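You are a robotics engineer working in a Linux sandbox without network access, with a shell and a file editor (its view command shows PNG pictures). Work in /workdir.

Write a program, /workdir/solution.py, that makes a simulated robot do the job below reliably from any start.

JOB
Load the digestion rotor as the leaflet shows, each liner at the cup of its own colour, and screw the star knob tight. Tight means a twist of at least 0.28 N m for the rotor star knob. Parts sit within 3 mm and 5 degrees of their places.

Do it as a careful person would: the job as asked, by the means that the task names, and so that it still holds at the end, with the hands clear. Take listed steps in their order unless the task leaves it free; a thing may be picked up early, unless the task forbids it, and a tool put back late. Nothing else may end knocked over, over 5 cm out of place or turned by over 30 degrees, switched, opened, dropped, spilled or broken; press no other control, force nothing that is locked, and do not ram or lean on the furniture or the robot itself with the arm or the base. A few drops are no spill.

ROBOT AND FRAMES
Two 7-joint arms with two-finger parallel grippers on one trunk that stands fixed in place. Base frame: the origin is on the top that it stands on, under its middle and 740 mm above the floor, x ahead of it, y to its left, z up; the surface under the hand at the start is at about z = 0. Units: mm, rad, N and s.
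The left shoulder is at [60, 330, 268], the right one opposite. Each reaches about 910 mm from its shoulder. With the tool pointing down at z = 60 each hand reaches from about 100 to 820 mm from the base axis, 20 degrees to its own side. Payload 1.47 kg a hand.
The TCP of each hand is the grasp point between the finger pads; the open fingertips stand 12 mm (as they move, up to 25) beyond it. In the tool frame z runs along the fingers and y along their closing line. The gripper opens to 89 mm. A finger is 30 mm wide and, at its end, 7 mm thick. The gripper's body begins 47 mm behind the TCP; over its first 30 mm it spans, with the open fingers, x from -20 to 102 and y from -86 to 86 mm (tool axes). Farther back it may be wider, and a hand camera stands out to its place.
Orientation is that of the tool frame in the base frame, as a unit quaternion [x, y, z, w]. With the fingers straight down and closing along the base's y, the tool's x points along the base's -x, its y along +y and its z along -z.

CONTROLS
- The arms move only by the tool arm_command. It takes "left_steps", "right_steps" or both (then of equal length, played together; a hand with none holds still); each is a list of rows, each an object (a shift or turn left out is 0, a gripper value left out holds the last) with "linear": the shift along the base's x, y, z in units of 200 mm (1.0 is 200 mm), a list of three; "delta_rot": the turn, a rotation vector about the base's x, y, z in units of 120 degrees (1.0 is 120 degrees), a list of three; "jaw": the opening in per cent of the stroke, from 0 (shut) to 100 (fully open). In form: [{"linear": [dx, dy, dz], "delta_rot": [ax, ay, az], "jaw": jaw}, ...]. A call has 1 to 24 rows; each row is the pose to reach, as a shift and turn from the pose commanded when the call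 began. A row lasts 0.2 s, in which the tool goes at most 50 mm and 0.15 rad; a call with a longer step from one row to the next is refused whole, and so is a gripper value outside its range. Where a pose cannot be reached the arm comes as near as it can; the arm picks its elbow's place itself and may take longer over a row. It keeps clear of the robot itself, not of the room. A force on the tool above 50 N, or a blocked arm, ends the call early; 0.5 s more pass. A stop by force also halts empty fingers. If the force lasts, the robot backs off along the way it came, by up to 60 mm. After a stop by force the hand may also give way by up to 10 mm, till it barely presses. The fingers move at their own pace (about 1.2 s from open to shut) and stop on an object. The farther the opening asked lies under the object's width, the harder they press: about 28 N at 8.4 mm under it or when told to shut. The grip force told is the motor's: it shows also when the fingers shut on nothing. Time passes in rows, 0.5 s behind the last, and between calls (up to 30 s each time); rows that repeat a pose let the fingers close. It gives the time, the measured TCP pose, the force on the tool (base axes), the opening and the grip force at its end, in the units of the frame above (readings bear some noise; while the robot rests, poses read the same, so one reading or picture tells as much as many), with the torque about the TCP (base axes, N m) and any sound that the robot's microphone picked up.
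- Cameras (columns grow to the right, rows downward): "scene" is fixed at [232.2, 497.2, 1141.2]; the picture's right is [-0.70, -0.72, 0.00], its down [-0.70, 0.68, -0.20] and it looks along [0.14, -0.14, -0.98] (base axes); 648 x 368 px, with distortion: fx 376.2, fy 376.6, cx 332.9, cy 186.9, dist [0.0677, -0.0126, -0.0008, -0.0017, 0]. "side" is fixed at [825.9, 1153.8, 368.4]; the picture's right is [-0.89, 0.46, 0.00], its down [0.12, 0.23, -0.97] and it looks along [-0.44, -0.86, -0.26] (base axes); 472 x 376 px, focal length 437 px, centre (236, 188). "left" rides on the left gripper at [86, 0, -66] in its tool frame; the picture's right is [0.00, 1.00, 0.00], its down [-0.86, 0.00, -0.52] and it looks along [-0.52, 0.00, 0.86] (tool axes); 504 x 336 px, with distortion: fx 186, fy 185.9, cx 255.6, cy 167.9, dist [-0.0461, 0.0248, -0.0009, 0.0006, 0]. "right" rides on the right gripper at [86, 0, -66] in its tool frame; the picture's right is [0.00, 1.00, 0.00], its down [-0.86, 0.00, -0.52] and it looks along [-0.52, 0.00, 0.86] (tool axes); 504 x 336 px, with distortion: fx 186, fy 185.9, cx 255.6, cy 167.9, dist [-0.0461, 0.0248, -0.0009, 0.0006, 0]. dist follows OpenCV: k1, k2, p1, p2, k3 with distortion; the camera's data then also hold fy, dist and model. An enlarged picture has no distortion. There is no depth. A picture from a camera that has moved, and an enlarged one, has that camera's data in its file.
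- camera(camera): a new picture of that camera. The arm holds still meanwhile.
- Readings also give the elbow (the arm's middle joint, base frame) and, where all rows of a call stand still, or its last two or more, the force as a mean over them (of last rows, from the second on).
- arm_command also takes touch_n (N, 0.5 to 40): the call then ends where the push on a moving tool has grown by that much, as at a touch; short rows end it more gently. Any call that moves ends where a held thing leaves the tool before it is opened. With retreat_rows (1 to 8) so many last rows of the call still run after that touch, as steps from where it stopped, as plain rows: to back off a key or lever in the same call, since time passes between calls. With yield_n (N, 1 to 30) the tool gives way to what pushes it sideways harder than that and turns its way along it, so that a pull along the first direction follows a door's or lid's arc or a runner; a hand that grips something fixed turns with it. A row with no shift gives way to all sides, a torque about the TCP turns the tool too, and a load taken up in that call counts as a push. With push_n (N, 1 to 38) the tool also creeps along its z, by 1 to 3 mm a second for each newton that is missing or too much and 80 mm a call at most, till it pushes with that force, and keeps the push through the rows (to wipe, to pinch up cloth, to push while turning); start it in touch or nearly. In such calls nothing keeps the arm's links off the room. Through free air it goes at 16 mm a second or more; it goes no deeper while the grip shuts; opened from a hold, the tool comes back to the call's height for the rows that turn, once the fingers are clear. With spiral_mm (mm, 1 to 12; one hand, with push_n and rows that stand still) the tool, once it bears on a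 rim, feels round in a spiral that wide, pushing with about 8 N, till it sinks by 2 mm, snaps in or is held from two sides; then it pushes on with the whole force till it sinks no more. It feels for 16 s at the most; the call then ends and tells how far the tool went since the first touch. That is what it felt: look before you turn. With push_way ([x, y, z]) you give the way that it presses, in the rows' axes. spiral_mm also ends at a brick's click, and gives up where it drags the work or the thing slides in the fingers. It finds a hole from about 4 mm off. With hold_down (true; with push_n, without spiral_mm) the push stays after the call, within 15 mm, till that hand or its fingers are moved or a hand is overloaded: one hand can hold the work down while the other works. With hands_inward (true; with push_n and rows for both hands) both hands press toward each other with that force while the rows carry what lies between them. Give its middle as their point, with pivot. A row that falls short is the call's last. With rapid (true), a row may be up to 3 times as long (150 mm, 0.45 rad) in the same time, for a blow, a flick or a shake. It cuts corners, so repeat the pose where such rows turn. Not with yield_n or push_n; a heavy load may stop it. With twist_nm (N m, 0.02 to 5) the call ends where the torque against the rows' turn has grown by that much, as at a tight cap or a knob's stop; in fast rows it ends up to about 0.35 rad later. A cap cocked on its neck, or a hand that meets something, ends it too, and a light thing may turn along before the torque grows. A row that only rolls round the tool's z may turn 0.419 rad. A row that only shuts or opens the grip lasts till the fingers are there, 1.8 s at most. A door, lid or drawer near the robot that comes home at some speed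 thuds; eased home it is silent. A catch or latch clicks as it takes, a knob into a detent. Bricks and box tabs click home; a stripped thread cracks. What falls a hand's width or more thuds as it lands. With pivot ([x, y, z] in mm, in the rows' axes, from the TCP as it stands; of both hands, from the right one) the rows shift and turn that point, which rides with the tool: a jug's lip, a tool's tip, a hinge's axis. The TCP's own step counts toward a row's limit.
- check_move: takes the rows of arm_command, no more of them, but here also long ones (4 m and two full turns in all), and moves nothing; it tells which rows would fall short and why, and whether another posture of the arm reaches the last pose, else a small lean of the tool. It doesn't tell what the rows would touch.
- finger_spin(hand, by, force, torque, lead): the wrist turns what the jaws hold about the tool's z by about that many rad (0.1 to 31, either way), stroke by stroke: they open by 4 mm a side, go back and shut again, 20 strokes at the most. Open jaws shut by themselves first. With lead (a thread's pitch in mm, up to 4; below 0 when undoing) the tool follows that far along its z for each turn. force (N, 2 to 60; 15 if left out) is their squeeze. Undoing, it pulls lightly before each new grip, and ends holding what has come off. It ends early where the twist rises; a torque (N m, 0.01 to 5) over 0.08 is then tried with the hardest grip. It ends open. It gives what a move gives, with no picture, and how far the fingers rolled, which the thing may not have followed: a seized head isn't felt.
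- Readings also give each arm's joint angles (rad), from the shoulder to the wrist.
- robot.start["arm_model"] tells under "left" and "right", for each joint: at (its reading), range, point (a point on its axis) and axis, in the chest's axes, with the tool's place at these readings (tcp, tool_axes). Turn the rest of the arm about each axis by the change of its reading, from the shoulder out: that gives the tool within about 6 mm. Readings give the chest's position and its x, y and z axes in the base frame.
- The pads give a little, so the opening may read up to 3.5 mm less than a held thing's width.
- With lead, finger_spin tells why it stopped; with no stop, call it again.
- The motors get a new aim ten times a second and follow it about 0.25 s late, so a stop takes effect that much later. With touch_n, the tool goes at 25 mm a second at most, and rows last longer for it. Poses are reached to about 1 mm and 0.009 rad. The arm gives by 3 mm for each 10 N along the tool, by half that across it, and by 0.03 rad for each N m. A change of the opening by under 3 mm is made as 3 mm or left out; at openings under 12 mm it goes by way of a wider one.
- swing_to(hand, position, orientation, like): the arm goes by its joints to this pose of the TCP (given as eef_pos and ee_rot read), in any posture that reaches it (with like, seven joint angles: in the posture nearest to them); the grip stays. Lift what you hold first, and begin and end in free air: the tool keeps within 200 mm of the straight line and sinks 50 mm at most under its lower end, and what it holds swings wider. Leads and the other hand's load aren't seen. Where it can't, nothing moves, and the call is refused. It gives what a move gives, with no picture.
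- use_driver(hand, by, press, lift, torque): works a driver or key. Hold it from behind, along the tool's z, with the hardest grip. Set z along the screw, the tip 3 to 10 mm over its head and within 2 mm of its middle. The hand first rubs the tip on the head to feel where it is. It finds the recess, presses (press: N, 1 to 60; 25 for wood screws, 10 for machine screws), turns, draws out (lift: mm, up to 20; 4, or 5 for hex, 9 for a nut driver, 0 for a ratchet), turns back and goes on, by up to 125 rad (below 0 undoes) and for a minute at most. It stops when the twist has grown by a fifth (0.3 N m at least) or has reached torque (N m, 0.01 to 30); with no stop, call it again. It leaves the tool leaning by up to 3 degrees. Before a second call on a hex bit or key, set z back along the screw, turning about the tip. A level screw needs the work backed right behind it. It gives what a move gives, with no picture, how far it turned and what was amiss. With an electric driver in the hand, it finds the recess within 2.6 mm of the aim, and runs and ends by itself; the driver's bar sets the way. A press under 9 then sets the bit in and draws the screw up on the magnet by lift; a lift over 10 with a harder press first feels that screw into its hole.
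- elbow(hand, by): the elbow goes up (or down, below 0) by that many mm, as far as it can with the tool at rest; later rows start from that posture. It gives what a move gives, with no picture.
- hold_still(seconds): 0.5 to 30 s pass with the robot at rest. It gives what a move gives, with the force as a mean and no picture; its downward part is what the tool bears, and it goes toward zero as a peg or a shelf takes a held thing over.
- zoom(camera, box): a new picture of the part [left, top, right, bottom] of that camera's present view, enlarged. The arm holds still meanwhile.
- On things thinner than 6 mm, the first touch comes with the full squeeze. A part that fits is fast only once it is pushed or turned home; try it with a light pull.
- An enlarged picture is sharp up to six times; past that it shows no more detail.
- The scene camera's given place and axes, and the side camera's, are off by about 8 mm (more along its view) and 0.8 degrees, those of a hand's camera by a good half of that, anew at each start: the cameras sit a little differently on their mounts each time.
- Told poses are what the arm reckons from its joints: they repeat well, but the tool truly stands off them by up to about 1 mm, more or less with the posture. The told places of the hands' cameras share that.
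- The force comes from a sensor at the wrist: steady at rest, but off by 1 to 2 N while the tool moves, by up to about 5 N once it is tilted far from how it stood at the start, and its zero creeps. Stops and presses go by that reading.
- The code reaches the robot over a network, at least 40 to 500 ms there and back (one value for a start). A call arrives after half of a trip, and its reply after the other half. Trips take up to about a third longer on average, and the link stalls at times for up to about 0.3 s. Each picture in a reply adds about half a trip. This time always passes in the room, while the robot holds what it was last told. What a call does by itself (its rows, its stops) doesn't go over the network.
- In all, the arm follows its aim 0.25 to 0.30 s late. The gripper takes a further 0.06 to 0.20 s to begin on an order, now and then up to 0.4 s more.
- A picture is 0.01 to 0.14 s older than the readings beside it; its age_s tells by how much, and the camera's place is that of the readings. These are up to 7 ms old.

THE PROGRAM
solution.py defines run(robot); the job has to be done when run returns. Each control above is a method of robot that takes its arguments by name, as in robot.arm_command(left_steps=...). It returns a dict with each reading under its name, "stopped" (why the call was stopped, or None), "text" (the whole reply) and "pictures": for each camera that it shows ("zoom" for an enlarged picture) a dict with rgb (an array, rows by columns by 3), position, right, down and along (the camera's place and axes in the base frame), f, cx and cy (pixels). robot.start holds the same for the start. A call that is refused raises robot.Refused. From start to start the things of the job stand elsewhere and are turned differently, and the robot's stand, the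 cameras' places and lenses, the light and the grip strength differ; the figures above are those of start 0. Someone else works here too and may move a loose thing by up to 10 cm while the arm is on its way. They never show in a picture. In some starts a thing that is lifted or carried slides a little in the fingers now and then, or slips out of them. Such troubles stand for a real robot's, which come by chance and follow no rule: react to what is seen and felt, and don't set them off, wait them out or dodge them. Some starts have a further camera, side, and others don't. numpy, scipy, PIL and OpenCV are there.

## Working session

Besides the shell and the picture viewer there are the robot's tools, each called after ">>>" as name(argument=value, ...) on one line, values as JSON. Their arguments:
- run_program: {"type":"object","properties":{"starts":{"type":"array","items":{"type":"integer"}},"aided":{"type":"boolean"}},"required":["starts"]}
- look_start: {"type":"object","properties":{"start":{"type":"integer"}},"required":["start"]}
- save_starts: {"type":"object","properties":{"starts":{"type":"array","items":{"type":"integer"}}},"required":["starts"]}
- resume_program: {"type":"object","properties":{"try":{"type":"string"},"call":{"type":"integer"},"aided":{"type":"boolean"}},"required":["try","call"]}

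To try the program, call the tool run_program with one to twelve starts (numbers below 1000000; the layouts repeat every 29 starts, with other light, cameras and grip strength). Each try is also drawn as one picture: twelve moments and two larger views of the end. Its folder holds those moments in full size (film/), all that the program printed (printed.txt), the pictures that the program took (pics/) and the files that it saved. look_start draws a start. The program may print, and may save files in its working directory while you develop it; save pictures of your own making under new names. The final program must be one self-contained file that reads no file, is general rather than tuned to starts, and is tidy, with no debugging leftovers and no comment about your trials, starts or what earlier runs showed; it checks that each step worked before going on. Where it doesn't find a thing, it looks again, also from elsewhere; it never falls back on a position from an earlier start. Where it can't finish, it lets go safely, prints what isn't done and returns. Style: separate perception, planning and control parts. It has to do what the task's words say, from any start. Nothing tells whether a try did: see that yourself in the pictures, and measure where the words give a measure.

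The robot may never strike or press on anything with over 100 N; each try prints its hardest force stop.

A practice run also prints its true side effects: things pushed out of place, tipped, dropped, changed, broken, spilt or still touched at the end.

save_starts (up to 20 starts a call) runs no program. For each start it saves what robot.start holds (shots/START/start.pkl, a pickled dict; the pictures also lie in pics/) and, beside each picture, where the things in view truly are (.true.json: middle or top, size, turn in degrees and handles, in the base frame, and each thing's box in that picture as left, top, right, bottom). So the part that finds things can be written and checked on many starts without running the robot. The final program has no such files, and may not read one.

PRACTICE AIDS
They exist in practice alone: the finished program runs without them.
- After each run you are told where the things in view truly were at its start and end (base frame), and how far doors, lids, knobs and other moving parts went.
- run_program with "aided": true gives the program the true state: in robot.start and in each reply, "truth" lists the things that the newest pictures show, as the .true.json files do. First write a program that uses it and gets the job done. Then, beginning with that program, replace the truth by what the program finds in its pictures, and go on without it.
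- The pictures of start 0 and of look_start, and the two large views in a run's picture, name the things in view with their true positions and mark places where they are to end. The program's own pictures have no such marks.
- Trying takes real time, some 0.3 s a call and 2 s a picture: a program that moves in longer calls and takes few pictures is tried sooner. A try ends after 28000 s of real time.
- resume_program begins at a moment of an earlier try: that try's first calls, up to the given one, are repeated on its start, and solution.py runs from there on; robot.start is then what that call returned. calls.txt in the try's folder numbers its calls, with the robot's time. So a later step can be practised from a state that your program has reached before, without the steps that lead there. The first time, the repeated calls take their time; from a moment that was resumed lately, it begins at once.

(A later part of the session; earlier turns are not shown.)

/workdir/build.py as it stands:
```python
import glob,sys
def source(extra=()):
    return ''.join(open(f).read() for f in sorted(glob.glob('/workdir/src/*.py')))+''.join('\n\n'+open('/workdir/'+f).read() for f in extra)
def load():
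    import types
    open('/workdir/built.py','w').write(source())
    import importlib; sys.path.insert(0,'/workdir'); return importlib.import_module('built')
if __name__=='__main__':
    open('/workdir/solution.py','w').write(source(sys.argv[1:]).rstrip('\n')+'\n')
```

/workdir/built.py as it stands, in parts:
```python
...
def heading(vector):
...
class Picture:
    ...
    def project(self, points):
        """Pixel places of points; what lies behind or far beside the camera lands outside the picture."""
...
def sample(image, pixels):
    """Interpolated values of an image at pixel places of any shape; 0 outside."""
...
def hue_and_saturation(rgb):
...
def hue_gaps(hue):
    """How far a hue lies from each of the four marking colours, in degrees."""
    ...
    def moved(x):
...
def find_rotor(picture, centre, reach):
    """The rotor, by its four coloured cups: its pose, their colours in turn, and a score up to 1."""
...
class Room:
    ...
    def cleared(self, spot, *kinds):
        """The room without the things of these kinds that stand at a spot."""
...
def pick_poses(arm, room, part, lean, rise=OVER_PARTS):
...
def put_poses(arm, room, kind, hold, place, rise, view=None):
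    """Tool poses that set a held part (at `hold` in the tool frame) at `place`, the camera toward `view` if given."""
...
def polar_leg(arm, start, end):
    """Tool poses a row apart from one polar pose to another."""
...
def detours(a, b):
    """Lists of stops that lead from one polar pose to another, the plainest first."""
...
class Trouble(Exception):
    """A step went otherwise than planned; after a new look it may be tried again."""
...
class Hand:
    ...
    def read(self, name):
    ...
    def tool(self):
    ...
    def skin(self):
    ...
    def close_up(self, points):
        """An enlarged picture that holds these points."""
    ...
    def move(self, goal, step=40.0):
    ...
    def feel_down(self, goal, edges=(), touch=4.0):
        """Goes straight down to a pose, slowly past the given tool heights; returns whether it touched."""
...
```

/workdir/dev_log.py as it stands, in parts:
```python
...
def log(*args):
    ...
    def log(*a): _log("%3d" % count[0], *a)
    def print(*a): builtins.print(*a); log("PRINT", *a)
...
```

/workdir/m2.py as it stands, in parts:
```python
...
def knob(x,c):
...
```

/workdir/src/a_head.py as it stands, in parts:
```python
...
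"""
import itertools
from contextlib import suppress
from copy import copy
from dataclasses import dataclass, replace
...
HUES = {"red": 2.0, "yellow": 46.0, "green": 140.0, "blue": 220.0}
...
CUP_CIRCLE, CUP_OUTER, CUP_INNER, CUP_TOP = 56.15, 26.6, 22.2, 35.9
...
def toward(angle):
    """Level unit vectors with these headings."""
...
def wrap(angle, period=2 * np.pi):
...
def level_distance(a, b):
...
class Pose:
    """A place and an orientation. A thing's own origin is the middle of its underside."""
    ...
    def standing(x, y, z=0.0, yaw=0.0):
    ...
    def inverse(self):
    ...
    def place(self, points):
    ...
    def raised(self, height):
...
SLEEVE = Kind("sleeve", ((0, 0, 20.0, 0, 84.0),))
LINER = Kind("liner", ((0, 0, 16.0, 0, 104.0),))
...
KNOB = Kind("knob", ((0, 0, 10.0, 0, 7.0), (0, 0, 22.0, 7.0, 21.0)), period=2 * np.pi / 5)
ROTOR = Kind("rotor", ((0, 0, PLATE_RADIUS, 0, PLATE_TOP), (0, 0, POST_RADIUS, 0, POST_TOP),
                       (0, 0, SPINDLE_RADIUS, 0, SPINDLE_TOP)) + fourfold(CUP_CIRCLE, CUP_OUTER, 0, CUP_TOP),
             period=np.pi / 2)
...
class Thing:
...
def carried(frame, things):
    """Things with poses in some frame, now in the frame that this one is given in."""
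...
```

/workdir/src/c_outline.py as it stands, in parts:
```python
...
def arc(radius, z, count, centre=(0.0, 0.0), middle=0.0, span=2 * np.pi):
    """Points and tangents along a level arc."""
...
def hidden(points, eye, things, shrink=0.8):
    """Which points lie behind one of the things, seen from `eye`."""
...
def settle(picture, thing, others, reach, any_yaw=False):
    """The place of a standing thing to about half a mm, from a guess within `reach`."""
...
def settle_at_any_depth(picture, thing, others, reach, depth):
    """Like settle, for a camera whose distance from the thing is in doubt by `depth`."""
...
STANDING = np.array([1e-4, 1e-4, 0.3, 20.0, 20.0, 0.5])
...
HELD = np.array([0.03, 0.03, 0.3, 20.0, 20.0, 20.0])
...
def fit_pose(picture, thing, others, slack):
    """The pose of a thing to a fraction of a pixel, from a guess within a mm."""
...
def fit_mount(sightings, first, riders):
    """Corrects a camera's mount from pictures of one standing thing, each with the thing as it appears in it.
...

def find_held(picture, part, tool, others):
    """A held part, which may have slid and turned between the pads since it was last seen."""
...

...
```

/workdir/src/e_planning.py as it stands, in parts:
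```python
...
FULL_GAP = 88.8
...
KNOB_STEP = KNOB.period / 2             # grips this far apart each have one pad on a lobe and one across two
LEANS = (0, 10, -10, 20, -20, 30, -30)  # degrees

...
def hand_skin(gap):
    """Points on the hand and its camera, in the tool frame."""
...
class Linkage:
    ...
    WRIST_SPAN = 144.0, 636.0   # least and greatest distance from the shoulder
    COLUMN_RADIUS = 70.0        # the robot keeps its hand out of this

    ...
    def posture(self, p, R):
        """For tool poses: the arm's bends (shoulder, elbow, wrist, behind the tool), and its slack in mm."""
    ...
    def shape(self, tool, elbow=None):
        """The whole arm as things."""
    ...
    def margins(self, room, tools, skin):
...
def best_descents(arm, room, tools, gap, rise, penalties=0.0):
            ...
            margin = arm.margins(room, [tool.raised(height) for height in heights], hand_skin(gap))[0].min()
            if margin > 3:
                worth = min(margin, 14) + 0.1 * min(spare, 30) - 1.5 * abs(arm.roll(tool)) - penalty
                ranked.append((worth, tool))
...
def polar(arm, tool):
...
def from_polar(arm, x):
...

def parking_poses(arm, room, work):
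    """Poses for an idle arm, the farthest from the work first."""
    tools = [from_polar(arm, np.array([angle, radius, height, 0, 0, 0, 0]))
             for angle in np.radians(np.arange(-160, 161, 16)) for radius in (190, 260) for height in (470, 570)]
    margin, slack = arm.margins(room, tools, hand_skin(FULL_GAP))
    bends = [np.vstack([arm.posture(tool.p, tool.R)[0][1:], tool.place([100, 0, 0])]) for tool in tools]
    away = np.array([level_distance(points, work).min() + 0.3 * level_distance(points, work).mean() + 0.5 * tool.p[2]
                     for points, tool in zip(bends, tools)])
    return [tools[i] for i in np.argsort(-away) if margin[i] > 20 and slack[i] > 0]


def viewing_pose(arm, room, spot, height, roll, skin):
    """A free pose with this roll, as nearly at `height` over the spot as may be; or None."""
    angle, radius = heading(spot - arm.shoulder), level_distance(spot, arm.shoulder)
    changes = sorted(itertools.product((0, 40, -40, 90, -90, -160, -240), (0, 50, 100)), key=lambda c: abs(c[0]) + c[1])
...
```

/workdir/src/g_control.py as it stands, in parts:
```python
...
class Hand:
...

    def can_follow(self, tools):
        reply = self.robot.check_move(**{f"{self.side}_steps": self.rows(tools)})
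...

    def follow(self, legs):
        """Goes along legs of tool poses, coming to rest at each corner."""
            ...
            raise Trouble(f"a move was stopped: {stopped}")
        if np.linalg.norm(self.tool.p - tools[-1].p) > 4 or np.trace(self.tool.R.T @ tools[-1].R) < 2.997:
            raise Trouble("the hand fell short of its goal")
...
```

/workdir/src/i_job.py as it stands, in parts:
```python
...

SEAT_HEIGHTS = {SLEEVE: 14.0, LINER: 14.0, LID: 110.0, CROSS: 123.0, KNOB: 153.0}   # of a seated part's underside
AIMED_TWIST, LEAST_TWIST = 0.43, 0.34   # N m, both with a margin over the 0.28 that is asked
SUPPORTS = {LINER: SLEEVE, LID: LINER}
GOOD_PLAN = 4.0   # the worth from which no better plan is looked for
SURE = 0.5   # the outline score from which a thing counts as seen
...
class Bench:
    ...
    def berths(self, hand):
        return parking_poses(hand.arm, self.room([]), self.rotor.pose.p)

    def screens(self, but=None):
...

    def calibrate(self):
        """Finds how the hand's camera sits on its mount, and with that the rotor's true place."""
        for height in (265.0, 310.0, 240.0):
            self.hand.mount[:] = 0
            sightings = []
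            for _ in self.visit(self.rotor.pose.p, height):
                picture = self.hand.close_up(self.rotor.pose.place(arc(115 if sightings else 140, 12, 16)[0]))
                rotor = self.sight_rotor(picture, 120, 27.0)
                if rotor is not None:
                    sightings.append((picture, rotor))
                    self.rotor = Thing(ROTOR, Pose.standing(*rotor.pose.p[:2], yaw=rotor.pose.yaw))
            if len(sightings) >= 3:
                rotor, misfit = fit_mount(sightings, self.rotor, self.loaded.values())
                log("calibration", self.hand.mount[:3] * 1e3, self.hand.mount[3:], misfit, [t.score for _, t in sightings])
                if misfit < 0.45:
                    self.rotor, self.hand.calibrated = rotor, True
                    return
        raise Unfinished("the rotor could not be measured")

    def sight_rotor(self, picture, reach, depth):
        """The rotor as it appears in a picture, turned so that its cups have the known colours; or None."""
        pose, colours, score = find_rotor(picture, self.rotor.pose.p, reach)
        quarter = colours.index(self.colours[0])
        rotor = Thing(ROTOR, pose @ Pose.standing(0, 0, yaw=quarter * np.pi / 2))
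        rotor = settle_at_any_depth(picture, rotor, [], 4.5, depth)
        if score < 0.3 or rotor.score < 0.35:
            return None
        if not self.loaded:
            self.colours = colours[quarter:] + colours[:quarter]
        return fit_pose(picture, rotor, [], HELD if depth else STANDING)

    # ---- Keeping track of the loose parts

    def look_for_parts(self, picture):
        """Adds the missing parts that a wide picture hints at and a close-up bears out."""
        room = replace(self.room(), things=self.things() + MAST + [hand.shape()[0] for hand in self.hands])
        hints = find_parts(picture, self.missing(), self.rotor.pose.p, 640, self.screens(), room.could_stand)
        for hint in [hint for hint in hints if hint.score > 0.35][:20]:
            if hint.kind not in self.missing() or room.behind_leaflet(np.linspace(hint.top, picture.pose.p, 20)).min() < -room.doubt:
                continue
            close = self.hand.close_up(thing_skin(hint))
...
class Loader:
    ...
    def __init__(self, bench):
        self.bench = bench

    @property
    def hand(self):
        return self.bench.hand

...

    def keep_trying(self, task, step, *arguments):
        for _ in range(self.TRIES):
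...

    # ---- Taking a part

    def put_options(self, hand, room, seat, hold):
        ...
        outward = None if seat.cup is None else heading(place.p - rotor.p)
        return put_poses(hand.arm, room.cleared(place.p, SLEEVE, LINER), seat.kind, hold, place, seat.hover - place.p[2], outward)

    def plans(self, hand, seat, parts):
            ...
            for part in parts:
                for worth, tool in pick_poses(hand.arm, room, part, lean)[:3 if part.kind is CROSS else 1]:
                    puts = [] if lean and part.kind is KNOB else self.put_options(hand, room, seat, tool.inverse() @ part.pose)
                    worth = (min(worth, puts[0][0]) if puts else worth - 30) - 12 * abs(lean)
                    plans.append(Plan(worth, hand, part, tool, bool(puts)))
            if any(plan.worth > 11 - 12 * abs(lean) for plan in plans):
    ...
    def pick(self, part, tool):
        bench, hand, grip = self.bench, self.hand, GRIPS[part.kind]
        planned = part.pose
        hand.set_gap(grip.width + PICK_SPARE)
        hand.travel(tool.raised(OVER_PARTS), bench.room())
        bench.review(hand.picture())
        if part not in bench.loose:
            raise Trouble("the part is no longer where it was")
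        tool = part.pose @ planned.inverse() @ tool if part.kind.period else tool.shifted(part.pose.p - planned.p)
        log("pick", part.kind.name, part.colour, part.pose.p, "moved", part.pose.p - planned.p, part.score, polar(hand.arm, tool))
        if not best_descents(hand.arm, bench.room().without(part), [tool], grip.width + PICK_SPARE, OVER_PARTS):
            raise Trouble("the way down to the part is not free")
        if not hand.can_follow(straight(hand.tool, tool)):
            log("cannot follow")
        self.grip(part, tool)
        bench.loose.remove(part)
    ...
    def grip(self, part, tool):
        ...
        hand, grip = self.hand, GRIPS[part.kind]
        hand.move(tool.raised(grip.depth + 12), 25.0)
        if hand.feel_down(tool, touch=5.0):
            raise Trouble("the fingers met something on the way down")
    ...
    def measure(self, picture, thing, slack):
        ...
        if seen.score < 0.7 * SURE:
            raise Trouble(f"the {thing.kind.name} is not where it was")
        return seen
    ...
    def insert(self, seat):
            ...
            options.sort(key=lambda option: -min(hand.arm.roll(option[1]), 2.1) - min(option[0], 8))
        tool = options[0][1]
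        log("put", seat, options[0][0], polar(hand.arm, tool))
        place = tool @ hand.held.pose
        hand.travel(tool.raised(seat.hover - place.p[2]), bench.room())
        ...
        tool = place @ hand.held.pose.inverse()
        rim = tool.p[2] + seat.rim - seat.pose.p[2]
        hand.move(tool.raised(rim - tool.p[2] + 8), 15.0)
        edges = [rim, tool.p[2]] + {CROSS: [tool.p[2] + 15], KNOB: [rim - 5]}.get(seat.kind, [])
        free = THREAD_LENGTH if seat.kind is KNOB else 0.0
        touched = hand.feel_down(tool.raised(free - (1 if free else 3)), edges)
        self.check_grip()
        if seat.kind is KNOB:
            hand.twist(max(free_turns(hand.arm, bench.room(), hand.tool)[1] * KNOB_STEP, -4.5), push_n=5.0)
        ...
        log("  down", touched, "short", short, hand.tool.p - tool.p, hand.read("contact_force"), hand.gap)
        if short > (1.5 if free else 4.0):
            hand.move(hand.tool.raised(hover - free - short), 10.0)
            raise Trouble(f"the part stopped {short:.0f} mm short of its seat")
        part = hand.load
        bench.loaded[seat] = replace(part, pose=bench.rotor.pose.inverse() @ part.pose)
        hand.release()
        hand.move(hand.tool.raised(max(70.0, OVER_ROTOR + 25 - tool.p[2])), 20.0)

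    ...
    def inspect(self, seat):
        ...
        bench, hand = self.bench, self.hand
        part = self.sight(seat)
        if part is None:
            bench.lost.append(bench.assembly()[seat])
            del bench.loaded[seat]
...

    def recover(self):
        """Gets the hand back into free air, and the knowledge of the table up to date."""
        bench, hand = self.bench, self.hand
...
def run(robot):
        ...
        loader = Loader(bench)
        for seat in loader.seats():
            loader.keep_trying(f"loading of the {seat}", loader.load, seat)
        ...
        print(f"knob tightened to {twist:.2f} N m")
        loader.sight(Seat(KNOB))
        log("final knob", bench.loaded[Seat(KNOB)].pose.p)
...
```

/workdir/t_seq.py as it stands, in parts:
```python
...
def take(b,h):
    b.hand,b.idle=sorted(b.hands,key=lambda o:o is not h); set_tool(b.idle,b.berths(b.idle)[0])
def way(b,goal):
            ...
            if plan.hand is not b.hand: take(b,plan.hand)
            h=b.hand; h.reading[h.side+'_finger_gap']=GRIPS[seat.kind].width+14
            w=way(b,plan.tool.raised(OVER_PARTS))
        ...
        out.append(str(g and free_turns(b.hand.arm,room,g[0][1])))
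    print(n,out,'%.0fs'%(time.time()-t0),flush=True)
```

```bash
cd /workdir; python3 - <<'EOF'
p='src/e_planning.py'
s=open(p).read()
s=s.replace('''            if margin > 3:
                worth = min(margin, 14) + 0.1''','''            if margin > 1:
                worth = min(margin, 14) - 2 * max(5 - margin, 0) + 0.1''')
s=s.replace("COLUMN_RADIUS = 70.0 ","COLUMN_RADIUS = 67.0 ")
s=s.replace("LEANS = (0, 10, -10, 20, -20, 30, -30) ","LEANS = (0, 10, -10, 20, -20, 30, -30, 40) ")
open(p,'w').write(s)

p='src/i_job.py'
s=open(p).read()
# calibration and finding the rotor again
old=s[s.index("    def calibrate(self):"):s.index("    # ---- Keeping track of the loose parts")]
new='''    def calibrate(self):
        """Finds how the hand's camera sits on its mount, and with that the rotor's true place."""
        for height in (265.0, 310.0, 240.0, 285.0):
            self.hand.mount[:] = 0
            sightings = []
            for _ in self.visit(self.rotor.pose.p, height):
                picture = self.hand.close_up(self.rotor.pose.place(arc(115 if sightings else 140, 12, 16)[0]))
                rotor = self.sight_rotor(picture, 27.0)
                if rotor is not None:
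                    sightings.append((picture, rotor))
                    self.rotor = Thing(ROTOR, Pose.standing(*rotor.pose.p[:2], yaw=rotor.pose.yaw))
            if len(sightings) >= 3:
                rotor, misfit = fit_mount(sightings, self.rotor, self.loaded.values())
                log("calibration", self.hand.side, self.hand.mount[:3] * 1e3, self.hand.mount[3:], misfit, [t.score for _, t in sightings])
                if misfit < 0.45:
                    self.rotor, self.hand.calibrated = rotor, True
                    return
        raise Unfinished("the rotor could not be measured")

    def sight_rotor(self, picture, depth):
        """The rotor as it appears in a picture, from a camera whose distance is in doubt by `depth`; or None."""
        riders = self.loaded.values()
        if riders:
            rotor, colours = find_loaded_rotor(picture, self.rotor, riders, self.colours), self.colours
        else:
            pose, colours, _ = find_rotor(picture, self.rotor.pose.p, 130)
            quarter = colours.index(self.colours[0])
            rotor, colours = Thing(ROTOR, pose @ Pose.standing(0, 0, yaw=quarter * np.pi / 2)), colours[quarter:] + colours[:quarter]
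        rotor = settle_at_any_depth(picture, rotor, carried(rotor.pose, riders), 4.5, depth)
        rotor = fit_pose(picture, rotor, carried(rotor.pose, riders), HELD if depth else STANDING)
        log("sight rotor", rotor.score, rotor.pose.p, rotor.pose.yaw)
        if rotor.score < 0.4:
            return None
        self.colours = colours
        return rotor

    def check_rotor(self):
        """Looks at the rotor from above until it is seen; returns whether it has moved."""
        before = self.rotor.pose
        for _ in self.visit(before.p, 330.0):
            rotor = self.sight_rotor(self.hand.close_up(before.place(arc(200, 12, 16)[0])), 0.0)
            if rotor is not None:
                self.rotor = Thing(ROTOR, Pose.standing(*rotor.pose.p[:2], yaw=rotor.pose.yaw))
                return level_distance(rotor.pose.p, before.p) > 4 or abs(wrap(rotor.pose.yaw - before.yaw)) > 0.05
        raise Unfinished("the rotor is no longer to be seen")

'''
s=s.replace(old,new)

old=s[s.index("    def keep_trying(self"):s.index("    # ---- Taking a part")]
new='''    def work(self):
        """Goes through the steps in their order, trying again after any trouble."""
        troubles = Counter()
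        while self.twist is None:
            seat = next((seat for seat in self.seats() if seat not in self.checked), None)
            try:
                if seat is None:
                    self.twist = self.tighten()
                else:
                    self.load(seat)
            except Trouble as trouble:
                print(f"{seat or 'tightening'}: {trouble}")
                troubles[seat] += 1
                if troubles[seat] == self.TRIES:
                    raise Unfinished(f"{self.TRIES} tries at one step failed")
                with suppress(Trouble):
                    self.recover(isinstance(trouble, RotorInDoubt))

    def load(self, seat):
        if self.hand.held and not seat.takes(self.hand.held):
            self.set_aside(seat)
        if seat not in self.bench.loaded:
            if self.hand.held is None:
                self.fetch(seat)
            self.insert(seat)
        self.inspect(seat)
        self.checked.add(seat)

'''
s=s.replace(old,new)
s=s.replace('''        self.bench = bench

    @property''','''        self.bench = bench
        self.checked = set()   # seats whose parts were seen to sit well
        self.twist = None      # of the knob, once it is tight

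    @property''')
s=s.replace('''SEAT_HEIGHTS = {''','''class RotorInDoubt(Trouble):
    """The rotor, or what is on it, is not as it was thought to be."""


SEAT_HEIGHTS = {''',1)
s=s.replace('''            raise Trouble(f"the {thing.kind.name} is not where it was")''','''            raise RotorInDoubt(f"the {thing.kind.name} is not where it was")''')
s=s.replace('''        hand.move(tool.raised(grip.depth + 12), 25.0)
        if hand.feel_down(tool, touch=5.0):''','''        if hand.feel_down(tool, touch=5.0):''')
s=s.replace('''        touched = hand.feel_down(tool.raised(free - (1 if free else 3)), edges)
        self.check_grip()
''','''        for touch in (4.0, 7.0, 10.0):
            touched = hand.feel_down(tool.raised(free - 3), edges, touch)
            self.check_grip()
            if hand.tool.p[2] < tool.p[2] + free + 1.5 or hand.read("contact_force")[2] > 6:
                break
''')
s=s.replace('''        if short > (1.5 if free else 4.0):
            hand.move(hand.tool.raised(hover - free - short), 10.0)
            raise Trouble(f"the part stopped {short:.0f} mm short of its seat")
''','''        if short > (1.5 if free else 4.0):
            hand.move(hand.tool.raised(hover - free - short), 10.0)
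            raise Trouble(f"the part stopped {short:.0f} mm short of its seat")
        if not touched and not free:
            hand.move(hand.tool.raised(hover - short), 10.0)
            raise RotorInDoubt("the part did not meet its seat")
''')
s=s.replace('''        part = self.sight(seat)
        if part is None:
            bench.lost''','''        part = self.sight(seat)
        if part is None:
            bench.lost''')
s=s.replace('''    def recover(self):
        """Gets the hand back into free air, and the knowledge of the table up to date."""''','''    def recover(self, rotor_in_doubt):
        """Gets the hand back into free air, and the knowledge of the table up to date."""''')
s=s.replace('''        bench.review(hand.picture())


def run''','''        bench.review(hand.picture())
        if rotor_in_doubt and bench.check_rotor():
            self.checked.clear()


def run''')
old=s[s.index("        for seat in loader.seats():"):s.index("        loader.sight(Seat(KNOB))")]
s=s.replace(old,'''        loader.work()
        print(f"knob tightened to {loader.twist:.2f} N m")
''')
open(p,'w').write(s)

p='src/a_head.py'
s=open(p).read()
s=s.replace("import itertools\n","import itertools\nfrom collections import Counter\n")
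open(p,'w').write(s)

p='src/c_outline.py'
s=open(p).read()
s=s.replace('''def find_held(''','''def find_loaded_rotor(picture, rotor, riders, colours):
    """The rotor with these things on it, which may have been shifted and turned since it was last seen."""
    found = settle(picture, rotor, carried(rotor.pose, riders), 15.0)
    if found.score > 0.45:
        return found
    found = max(found, settle(picture, rotor, carried(rotor.pose, riders), 120.0, any_yaw=True), key=lambda thing: thing.score)
    votes = np.zeros(4)
    for cup, centre in enumerate(CUP_CIRCLE * toward(np.arange(4) * np.pi / 2)):
        points = found.pose.place(arc((CUP_OUTER + CUP_INNER) / 2, CUP_TOP, 36, centre)[0])
        points = points[~hidden(points, picture.pose.p, carried(found.pose, riders))]
        hue, saturation = hue_and_saturation(sample(picture.rgb, picture.project(np.vstack([points, found.top]))))
        for colour in hue_gaps(hue[saturation > 0.4]).argmin(1):
            votes[(cup - colours.index(list(HUES)[colour])) % 4] += 1
    return replace(found, pose=found.pose @ Pose.standing(0, 0, yaw=votes.argmax() * np.pi / 2))


def find_held(''')
open(p,'w').write(s)
EOF
python3 -c "import build;build.load()"; python3 t_seq.py 6 20 26 27; cat > t_6.py <<'EOF'
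from t_seq import *
b=bench_of(20); take(b,b.hands[0]); L=Loader(b); knob=[t for t in b.loose if t.kind is KNOB]; b.loose=knob
b.loaded={s:Thing(s.kind,s.pose) for s in L.seats()[:-1]}
plan=L.best_plan(Seat(KNOB),knob); take(b,plan.hand); h=b.hand
g=plan.tool.raised(122); print(polar(h.arm,h.tool),polar(h.arm,g),h.arm.margins(b.room(),[h.tool,g],hand_skin(56)),plan_way(h.arm,b.room(),h.tool,g,hand_skin(56)) is not None)
set_tool(h,g); b.loose=[]; h.held=replace(knob[0],pose=plan.tool.inverse()@knob[0].pose); h.reading[h.side+'_finger_gap']=42
t=L.free_spot(Seat(KNOB)).raised(122); print(polar(h.arm,t),t.p,h.arm.margins(b.room(),[g,t],h.skin()),plan_way(h.arm,b.room(),g,t,h.skin()) is not None)
EOF
python3 t_6.py
```

```text
6 ['sleeve:9 l20', 'sleeve:2 l30', 'lid:12 l20', '[3, -3]'] 5s
20 ['liner:11 l20', 'lid:11 l20', 'knob:OTHER -16 l10 relay!NOWAY', '[3, -3]'] 6s
26 ['sleeve:9 l20', 'knob:-26 l20 relay', '[4, -3]'] 6s
27 ['sleeve:-4 l40', 'liner:5 l10', '[3, -3]'] 8s
[  2.79 260.   570.     0.     0.     0.    -0.  ] [  1.57 400.18 155.86  -0.4    0.     0.17   0.  ] (array([74.35, 37.26]), array([ 21.49, 125.06])) False
[  1.13 368.86 155.86   0.08   0.     0.17   0.  ] [217.76   3.42 155.86] (array([28.94, 80.84]), array([125.06, 125.7 ])) True
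```

```bash
cd /workdir; python3 - <<'EOF'
p='src/e_planning.py'
s=open(p).read()
old=s[s.index("def parking_poses("):s.index("def viewing_pose(")]
new='''def parking_poses(arm, room, work):
    """Poses for an idle arm, those farthest from the spots of the work first."""
    tools = [from_polar(arm, np.array([angle, radius, height, 0, 0, 0, 0]))
             for angle in np.radians(np.arange(-160, 161, 16)) for radius in (190, 260, 330) for height in (470, 550)]
    margin, slack = arm.margins(room, tools, hand_skin(FULL_GAP))
    away = []
    for tool in tools:
        bends = np.vstack([arm.posture(tool.p, tool.R)[0][1:], tool.place([100, 0, 0])])
        distances = level_distance(bends[:, None], work).min(1)
        away.append(distances.min() + 0.2 * distances.mean() + 0.2 * tool.p[2])
    return [tools[i] for i in np.argsort(away)[::-1] if margin[i] > 20 and slack[i] > 0]


'''
s=s.replace(old,new)
open(p,'w').write(s)
p='src/i_job.py'
s=open(p).read()
s=s.replace('''        return parking_poses(hand.arm, self.room([]), self.rotor.pose.p)
''','''        other = next(other for other in self.hands if other is not hand)
        return parking_poses(hand.arm, self.room([]), np.linspace(other.arm.shoulder, self.rotor.pose.p, 8))
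''')
open(p,'w').write(s)
EOF
sed -i 's/    print(n,out,/    print(n,[(h.side[0],polar(h.arm,b.berths(h)[0])[:3].round(1).tolist()) for h in b.hands],out,/' t_seq.py
python3 -c "import build;build.load()"; (python3 t_seq.py $(seq 0 13) > view/s1.txt 2>&1 &  sleep 3; python3 t_seq.py $(seq 14 28) > view/s2.txt 2>&1; wait); cat view/s1.txt view/s2.txt | tr -d "'" 
```

```text
0 [(l, [2.5, 330.0, 550.0]), (r, [-2.2, 330.0, 550.0])] [lid:12 l20, [4, -3]] 6s
1 [(l, [2.5, 330.0, 550.0]), (r, [-2.2, 330.0, 550.0])] [lid:11 l20, [4, -3]] 5s
2 [(l, [2.5, 330.0, 550.0]), (r, [-2.2, 330.0, 550.0])] [lid:10 l20, [4, -3]] 5s
3 [(l, [2.5, 330.0, 550.0]), (r, [-2.0, 330.0, 550.0])] [lid:11 l20, [4, -3]] 6s
4 [(l, [2.8, 330.0, 550.0]), (r, [-2.2, 330.0, 550.0])] [sleeve:OTHER 14 l0!NOWAY, [3, -4]] 9s
5 [(l, [2.8, 330.0, 550.0]), (r, [-2.2, 330.0, 550.0])] [sleeve:OTHER 4 l30!NOWAY, liner:5 l10, lid:12 l20, [3, -3]] 8s
6 [(l, [2.8, 330.0, 550.0]), (r, [-1.7, 330.0, 550.0])] [sleeve:9 l20, sleeve:2 l30, lid:12 l20, [3, -3]] 5s
7 [(l, [2.8, 330.0, 550.0]), (r, [-2.0, 330.0, 550.0])] [lid:12 l20, lid:11 l20, [4, -3]] 6s
8 [(l, [2.5, 330.0, 550.0]), (r, [-2.0, 330.0, 550.0])] [sleeve:10 l20, lid:11 l20, [4, -3]] 5s
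9 [(l, [2.8, 330.0, 550.0]), (r, [-2.2, 330.0, 550.0])] [sleeve:6 l0, [3, -4]] 6s
10 [(r, [-2.8, 330.0, 550.0]), (l, [1.7, 330.0, 550.0])] [sleeve:6 l30, sleeve:7 l30, [3, -4]] 6s
11 [(l, [2.5, 330.0, 550.0]), (r, [-2.0, 330.0, 550.0])] [lid:12 l20, lid:11 l20, [4, -3]] 5s
12 [(l, [0.8, 260.0, 470.0]), (r, [-2.2, 330.0, 550.0])] [sleeve:OTHER 13 l0!NOWAY, liner:5 l10, lid:13 l20, [3, -3]] 7s
13 [(l, [0.6, 260.0, 470.0]), (r, [-2.2, 330.0, 550.0])] [sleeve:5 l40, sleeve:8 l20, [3, -3]] 8s
14 [(r, [-2.8, 330.0, 550.0]), (l, [2.2, 330.0, 550.0])] [sleeve:11 l20, [4, -3]] 5s
15 [(l, [2.8, 330.0, 550.0]), (r, [-2.2, 330.0, 550.0])] [[3, -3]] 5s
16 [(l, [2.5, 330.0, 550.0]), (r, [-2.2, 330.0, 550.0])] [lid:11 l20, [4, -3]] 5s
17 [(l, [2.5, 330.0, 550.0]), (r, [-2.2, 330.0, 550.0])] [[4, -3]] 6s
18 [(l, [2.5, 330.0, 550.0]), (r, [-2.2, 330.0, 550.0])] [lid:12 l20, knob:OTHER 12 l0!NOWAY, [3, -4]] 6s
19 [(l, [2.5, 330.0, 550.0]), (r, [-2.2, 330.0, 550.0])] [lid:8 l30, [4, -3]] 5s
20 [(l, [2.5, 330.0, 550.0]), (r, [-2.2, 330.0, 550.0])] [liner:11 l20, lid:11 l20, knob:OTHER -16 l10 relay!NOWAY, [3, -3]] 7s
21 [(r, [-2.5, 330.0, 550.0]), (l, [2.2, 330.0, 550.0])] [sleeve:12 l20, sleeve:10 l20, [3, -3]] 5s
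22 [(l, [2.5, 330.0, 550.0]), (r, [-2.2, 330.0, 550.0])] [lid:11 l20, [3, -3]] 6s
23 [(l, [2.5, 330.0, 550.0]), (r, [-2.2, 330.0, 550.0])] [lid:9 l30, [4, -3]] 6s
25 [(l, [2.5, 330.0, 550.0]), (r, [-2.0, 330.0, 550.0])] [[3, -3]] 6s
26 [(l, [2.5, 330.0, 550.0]), (r, [-2.2, 330.0, 550.0])] [sleeve:9 l20, knob:-26 l20 relay, [4, -3]] 6s
27 [(l, [2.8, 330.0, 550.0]), (r, [-2.2, 330.0, 550.0])] [sleeve:-4 l40, liner:5 l10, [3, -3]] 8s
28 [(l, [2.5, 330.0, 550.0]), (r, [-2.2, 330.0, 550.0])] [lid:10 l20, [3, -3]] 5s
```

```bash
cd /workdir; cat > t_6.py <<'EOF'
from t_seq import *
b=bench_of(4); take(b,b.hands[0]); L=Loader(b)
for seat in L.seats()[:4]:
    plan=L.best_plan(seat,list(filter(seat.takes,b.loose)))
    if plan.hand is not b.hand: break
    b.loose.remove(plan.part); b.loaded[seat]=replace(plan.part,pose=seat.pose)
take(b,plan.hand); h=b.hand; room=b.room()
g=plan.tool.raised(122); a,c=polar(h.arm,h.tool),polar(h.arm,g); print(a,c,h.arm.margins(room,[h.tool,g],hand_skin(56)))
for stops in list(detours(a,c))[-9:]:
    tools=[t for p in zip(stops,stops[1:]) for t in polar_leg(h.arm,*p)]
    m,s=h.arm.margins(room,tools,hand_skin(54)); t=tools[m.argmin()]
    per=min((round(h.arm.margins(replace(room,things=[x]),[t],hand_skin(54))[0].min()),x.kind.name,x.pose.p.round().tolist()) for x in room.things)
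    print(stops[1][:3],m.min().round(),polar(h.arm,t)[:4],per,s.min().round(),polar(h.arm,tools[s.argmin()])[:4])
EOF
python3 t_6.py
```

```text
[ -2.23 330.   550.     0.     0.     0.     0.  ] [  0.83 619.05 205.66   0.01   0.     0.     0.  ] (array([95.25, 89.98]), array([49.37, 62.45]))
[ -2.23 330.   550.  ] -227.0 [ -0.82 330.   550.     0.01] (-227, 'cross', [502.0, 377.0, 0.0]) 49.0 [ -2.12 330.   550.     0.  ]
[ -2.23 350.   550.  ] -248.0 [ -0.76 350.   550.     0.01] (-248, 'cross', [502.0, 377.0, 0.0]) 40.0 [ -1.44 350.   550.     0.  ]
[ -2.23 230.   550.  ] -128.0 [ -0.77 230.   550.     0.01] (-128, 'cross', [502.0, 377.0, 0.0]) 62.0 [  0.83 619.05 205.66   0.01]
[ -2.23 330.   620.  ] -227.0 [ -0.82 330.   620.     0.01] (-227, 'cross', [502.0, 377.0, 0.0]) -14.0 [ -2.23 330.   620.     0.  ]
[ -2.23 350.   620.  ] -248.0 [ -0.76 350.   620.     0.01] (-248, 'cross', [502.0, 377.0, 0.0]) -22.0 [ -2.23 350.   620.     0.  ]
[ -2.23 230.   620.  ] -128.0 [ -0.77 230.   620.     0.01] (-128, 'cross', [502.0, 377.0, 0.0]) 18.0 [ -2.23 230.   620.     0.  ]
[ -2.23 330.   700.  ] -227.0 [ -0.82 330.   700.     0.01] (-227, 'cross', [502.0, 377.0, 0.0]) -89.0 [ -2.23 330.   700.     0.  ]
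[ -2.23 350.   700.  ] -248.0 [ -0.76 350.   700.     0.01] (-248, 'cross', [502.0, 377.0, 0.0]) -96.0 [ -2.23 350.   700.     0.  ]
[ -2.23 230.   700.  ] -128.0 [ -0.77 230.   700.     0.01] (-128, 'cross', [502.0, 377.0, 0.0]) -60.0 [ -2.23 230.   700.     0.  ]
```

```bash
cd /workdir; python3 - <<'EOF'
p='src/e_planning.py'
s=open(p).read()
old=s[s.index("def parking_poses("):s.index("def viewing_pose(")]
new='''def parking_poses(arm, room, work):
    """Poses for an idle arm that it can swing to from the last spot of the work, the farthest from them all first."""
    angles = np.radians(np.arange(-160, 161, 10))
    home = np.abs(angles - heading(work[-1] - arm.shoulder)).argmin()
    found = []
    for radius, height in itertools.product((190, 260, 330), (470, 550)):
        tools = [from_polar(arm, np.array([angle, radius, height, 0, 0, 0, 0])) for angle in angles]
        margin, slack = arm.margins(room, tools, hand_skin(FULL_GAP))
        free = (margin > 20) & (slack > 0)
        for i, tool in enumerate(tools):
            if free[min(i, home):max(i, home) + 1].all():
                bends = np.vstack([arm.posture(tool.p, tool.R)[0][1:], tool.place([100, 0, 0])])
                distances = level_distance(bends[:, None], work).min(1)
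                found.append((distances.min() + 0.2 * distances.mean() + 0.2 * height, tool))
    return [tool for _, tool in sorted(found, key=lambda item: -item[0])]


'''
s=s.replace(old,new)
open(p,'w').write(s)
p='src/i_job.py'
s=open(p).read()
s=s.replace("GOOD_PLAN = 4.0 ","GOOD_PLAN = 6.0 ")
s=s.replace('''                    puts = [] if lean and part.kind is KNOB else self.put_options(hand, room, seat, tool.inverse() @ part.pose)
                    worth = (min(worth, puts[0][0]) if puts else worth - 30) - 12 * abs(lean)
''','''                    upright = abs(lean) < (0.01 if part.kind is KNOB else 0.6)
                    puts = self.put_options(hand, room, seat, tool.inverse() @ part.pose) if upright else []
                    worth = (min(worth, puts[0][0]) if puts else worth - 30) - 12 * abs(lean) - 4 * self.bench.hands.index(hand)
''')
open(p,'w').write(s)
EOF
python3 - <<'EOF'
s=open('/workdir/t_seq.py').read()
s=s.replace("set_tool(b.idle,b.berths(b.idle)[0])","\n    for k,g in enumerate(b.berths(b.idle)[:12]):\n        if plan_way(b.idle.arm,b.room(h.shape()),b.idle.tool,g,b.idle.skin()) is not None: set_tool(b.idle,g); break\n    else: print('NO PARK')\n    if k: print('berth',k)").replace("; \n","\n")
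open('/workdir/t_seq.py','w').write(s)
EOF
python3 -c "import build;build.load()"; (python3 t_seq.py $(seq 0 13) > view/s1.txt 2>&1 &  sleep 3; python3 t_seq.py $(seq 14 28) > view/s2.txt 2>&1; wait); cat view/s1.txt view/s2.txt | tr -d "'" | sed 's/\.0\b//g'
```

```text
0 [(l, [2.4, 330, 550]), (r, [0.3, 190, 550])] [lid:12 l20, [4, -3]] 7s
1 [(l, [2.6, 330, 550]), (r, [2.8, 190, 550])] [lid:11 l20, [4, -3]] 6s
2 [(l, [2.6, 330, 550]), (r, [2.8, 190, 550])] [lid:10 l20, [4, -3]] 7s
3 [(l, [2.6, 330, 550]), (r, [2.8, 190, 550])] [lid:11 l20, [4, -3]] 7s
4 [(l, [2.8, 330, 550]), (r, [2.8, 190, 550])] [sleeve:OTHER 10 l0, [3, -4]] 11s
5 [(l, [2.8, 330, 550]), (r, [0.5, 190, 550])] [sleeve:OTHER 0 l30, liner:OTHER 10 l0, lid:12 l20, [3, -3]] 9s
6 [(l, [2.8, 330, 550]), (r, [-1.7, 330, 550])] [sleeve:9 l20, sleeve:2 l30, lid:12 l20, [3, -3]] 5s
7 [(l, [2.8, 330, 550]), (r, [2.8, 190, 550])] [lid:12 l20, lid:11 l20, [4, -3]] 6s
8 [(l, [2.6, 330, 550]), (r, [2.8, 190, 550])] [sleeve:10 l20, lid:11 l20, [4, -3]] 6s
9 [(l, [2.6, 330, 550]), (r, [2.8, 190, 550])] [sleeve:6 l0, [3, -4]] 8s
10 [(r, [-2.8, 330, 550]), (l, [1.6, 330, 550])] [sleeve:6 l30, sleeve:7 l30, [3, -4]] 7s
11 [(l, [2.6, 330, 550]), (r, [2.8, 190, 550])] [lid:12 l20, lid:11 l20, [4, -3]] 6s
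12 [(l, [2.6, 330, 550]), (r, [2.8, 190, 550])] [sleeve:OTHER 9 l0, liner:OTHER 10 l0, lid:13 l20, [3, -3]] 10s
13 [(l, [0.5, 260, 470]), (r, [2.8, 190, 550])] [sleeve:OTHER 13 l0, sleeve:8 l20, [3, -3]] 10s
14 [(r, [-2.6, 330, 550]), (l, [-2.8, 190, 550])] [sleeve:11 l20, [4, -3]] 6s
15 [(l, [2.6, 330, 550]), (r, [2.8, 190, 550])] [[3, -3]] 6s
16 [(l, [2.6, 330, 550]), (r, [2.8, 190, 550])] [lid:11 l20, [4, -3]] 6s
17 [(l, [2.6, 330, 550]), (r, [2.8, 190, 550])] [[4, -3]] 7s
18 [(l, [2.6, 330, 550]), (r, [2.6, 190, 550])] [lid:12 l20, knob:OTHER 8 l0, [3, -4]] 6s
19 [(l, [2.6, 330, 550]), (r, [2.8, 190, 550])] [lid:8 l30, [4, -3]] 6s
20 [(l, [2.6, 330, 550]), (r, [0.3, 190, 550])] [liner:11 l20, lid:11 l20, knob:OTHER -20 l10 relay, [3, -3]] 7s
21 [(r, [-2.6, 330, 550]), (l, [-2.6, 190, 550])] [sleeve:12 l20, sleeve:10 l20, [3, -3]] 6s
22 [(l, [2.6, 330, 550]), (r, [2.8, 190, 550])] [lid:11 l20, [3, -3]] 6s
23 [(l, [2.6, 330, 550]), (r, [2.8, 190, 550])] [lid:9 l30, [4, -3]] 7s
25 [(l, [2.6, 330, 550]), (r, [2.6, 190, 550])] [[3, -3]] 7s
26 [(l, [2.6, 330, 550]), (r, [2.8, 190, 550])] [sleeve:9 l20, knob:-26 l20 relay, [4, -3]] 7s
27 [(l, [2.8, 330, 550]), (r, [2.8, 190, 550])] [sleeve:-9 l30, liner:OTHER 10 l0, [3, -3]] 10s
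28 [(l, [2.6, 330, 550]), (r, [2.8, 190, 550])] [lid:10 l20, [3, -3]] 6s
```

```bash
cd /workdir; python3 - <<'EOF'
p='src/i_job.py'
s=open(p).read()
s=s.replace("if puts else worth - 30)","if puts else worth - 20)")
s=s.replace('''        self.twist = None      #''','''        self.tried = []        # tool poses that the present step has used
        self.twist = None      #''')
s=s.replace('''        self.checked.add(seat)
''','''        self.checked.add(seat)
        self.tried.clear()

    def untried_first(self, options):
        """Ranks (worth, tool pose) pairs anew, so that a second try differs from the first."""
        ranked = [(worth - 8 * sum(tool.is_near(other, 15.0, 0.15) for other in self.tried), tool) for worth, tool in options]
        return sorted(ranked, key=lambda option: -option[0])
''')
s=s.replace('''        return put_poses(hand.arm, room.cleared(place.p, SLEEVE, LINER), seat.kind, hold, place, seat.hover - place.p[2], outward)''','''        room = room.cleared(place.p, SLEEVE, LINER)
        return self.untried_first(put_poses(hand.arm, room, seat.kind, hold, place, seat.hover - place.p[2], outward))''')
s=s.replace("in pick_poses(hand.arm, room, part, lean)[:3 if","in self.untried_first(pick_poses(hand.arm, room, part, lean))[:3 if")
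s=s.replace('''        planned = part.pose
        hand.set_gap''','''        planned = part.pose
        self.tried.append(tool)
        hand.set_gap''')
s=s.replace('''        if not hand.can_follow(straight(hand.tool, tool)):
            log("cannot follow")
        self.grip(part, tool)''','''        self.grip(part, tool)''')
s=s.replace('''        if hand.feel_down(tool, touch=5.0):
            raise Trouble("the fingers met something on the way down")
        hand.set_gap(grip.width - 10)''','''        hand.check_way(tool)
        hand.move(tool.raised(hand.tool.p[2] - tool.p[2]))
        if hand.feel_down(tool, touch=5.0):
            raise Trouble("the fingers met something on the way down")
        hand.set_gap(grip.width - 10)''')
s=s.replace('''        tool = options[0][1]
''','''        tool = options[0][1]
        self.tried.append(tool)
''')
s=s.replace('''        rim = tool.p[2] + seat.rim - seat.pose.p[2]
''','''        hand.check_way(tool)
        rim = tool.p[2] + seat.rim - seat.pose.p[2]
''')
open(p,'w').write(s)
p='src/g_control.py'
s=open(p).read()
old=s[s.index("    def can_follow("):s.index("    def follow(")]
s=s.replace(old,'''    def check_way(self, goal):
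        """Makes sure that the arm can go straight to a pose."""
        reply = self.robot.check_move(**{f"{self.side}_steps": self.rows(straight(self.tool, goal, 25.0))})
        if "fall short" in reply["text"]:
            log("check", reply["text"][:400])
            raise Trouble("the arm can't reach the pose")

''')
s=s.replace("if np.linalg.norm(self.tool.p - tools[-1].p) > 4 or np.trace(self.tool.R.T @ tools[-1].R) < 2.997:","if not self.tool.is_near(tools[-1], 4.0, 0.055):")
open(p,'w').write(s)
p='src/a_head.py'
s=open(p).read()
s=s.replace('''    @property
    def yaw(self):''','''    def is_near(self, other, distance, angle):
        return np.linalg.norm(self.p - other.p) < distance and np.trace(self.R.T @ other.R) > 1 + 2 * np.cos(angle)

    @property
    def yaw(self):''')
open(p,'w').write(s)
EOF
python3 build.py dev_log.py; python3 t_seq.py 27; grep -h "cannot follow" runs/01[12]*/log.txt | wc -l
```

```text
27 [('l', [2.8, 330.0, 550.0]), ('r', [2.8, 190.0, 550.0])] ['sleeve:-3 l0 relay', 'sleeve:OTHER 3 l20', 'liner:OTHER 10 l0', '[3, -3]'] 15s
0
```

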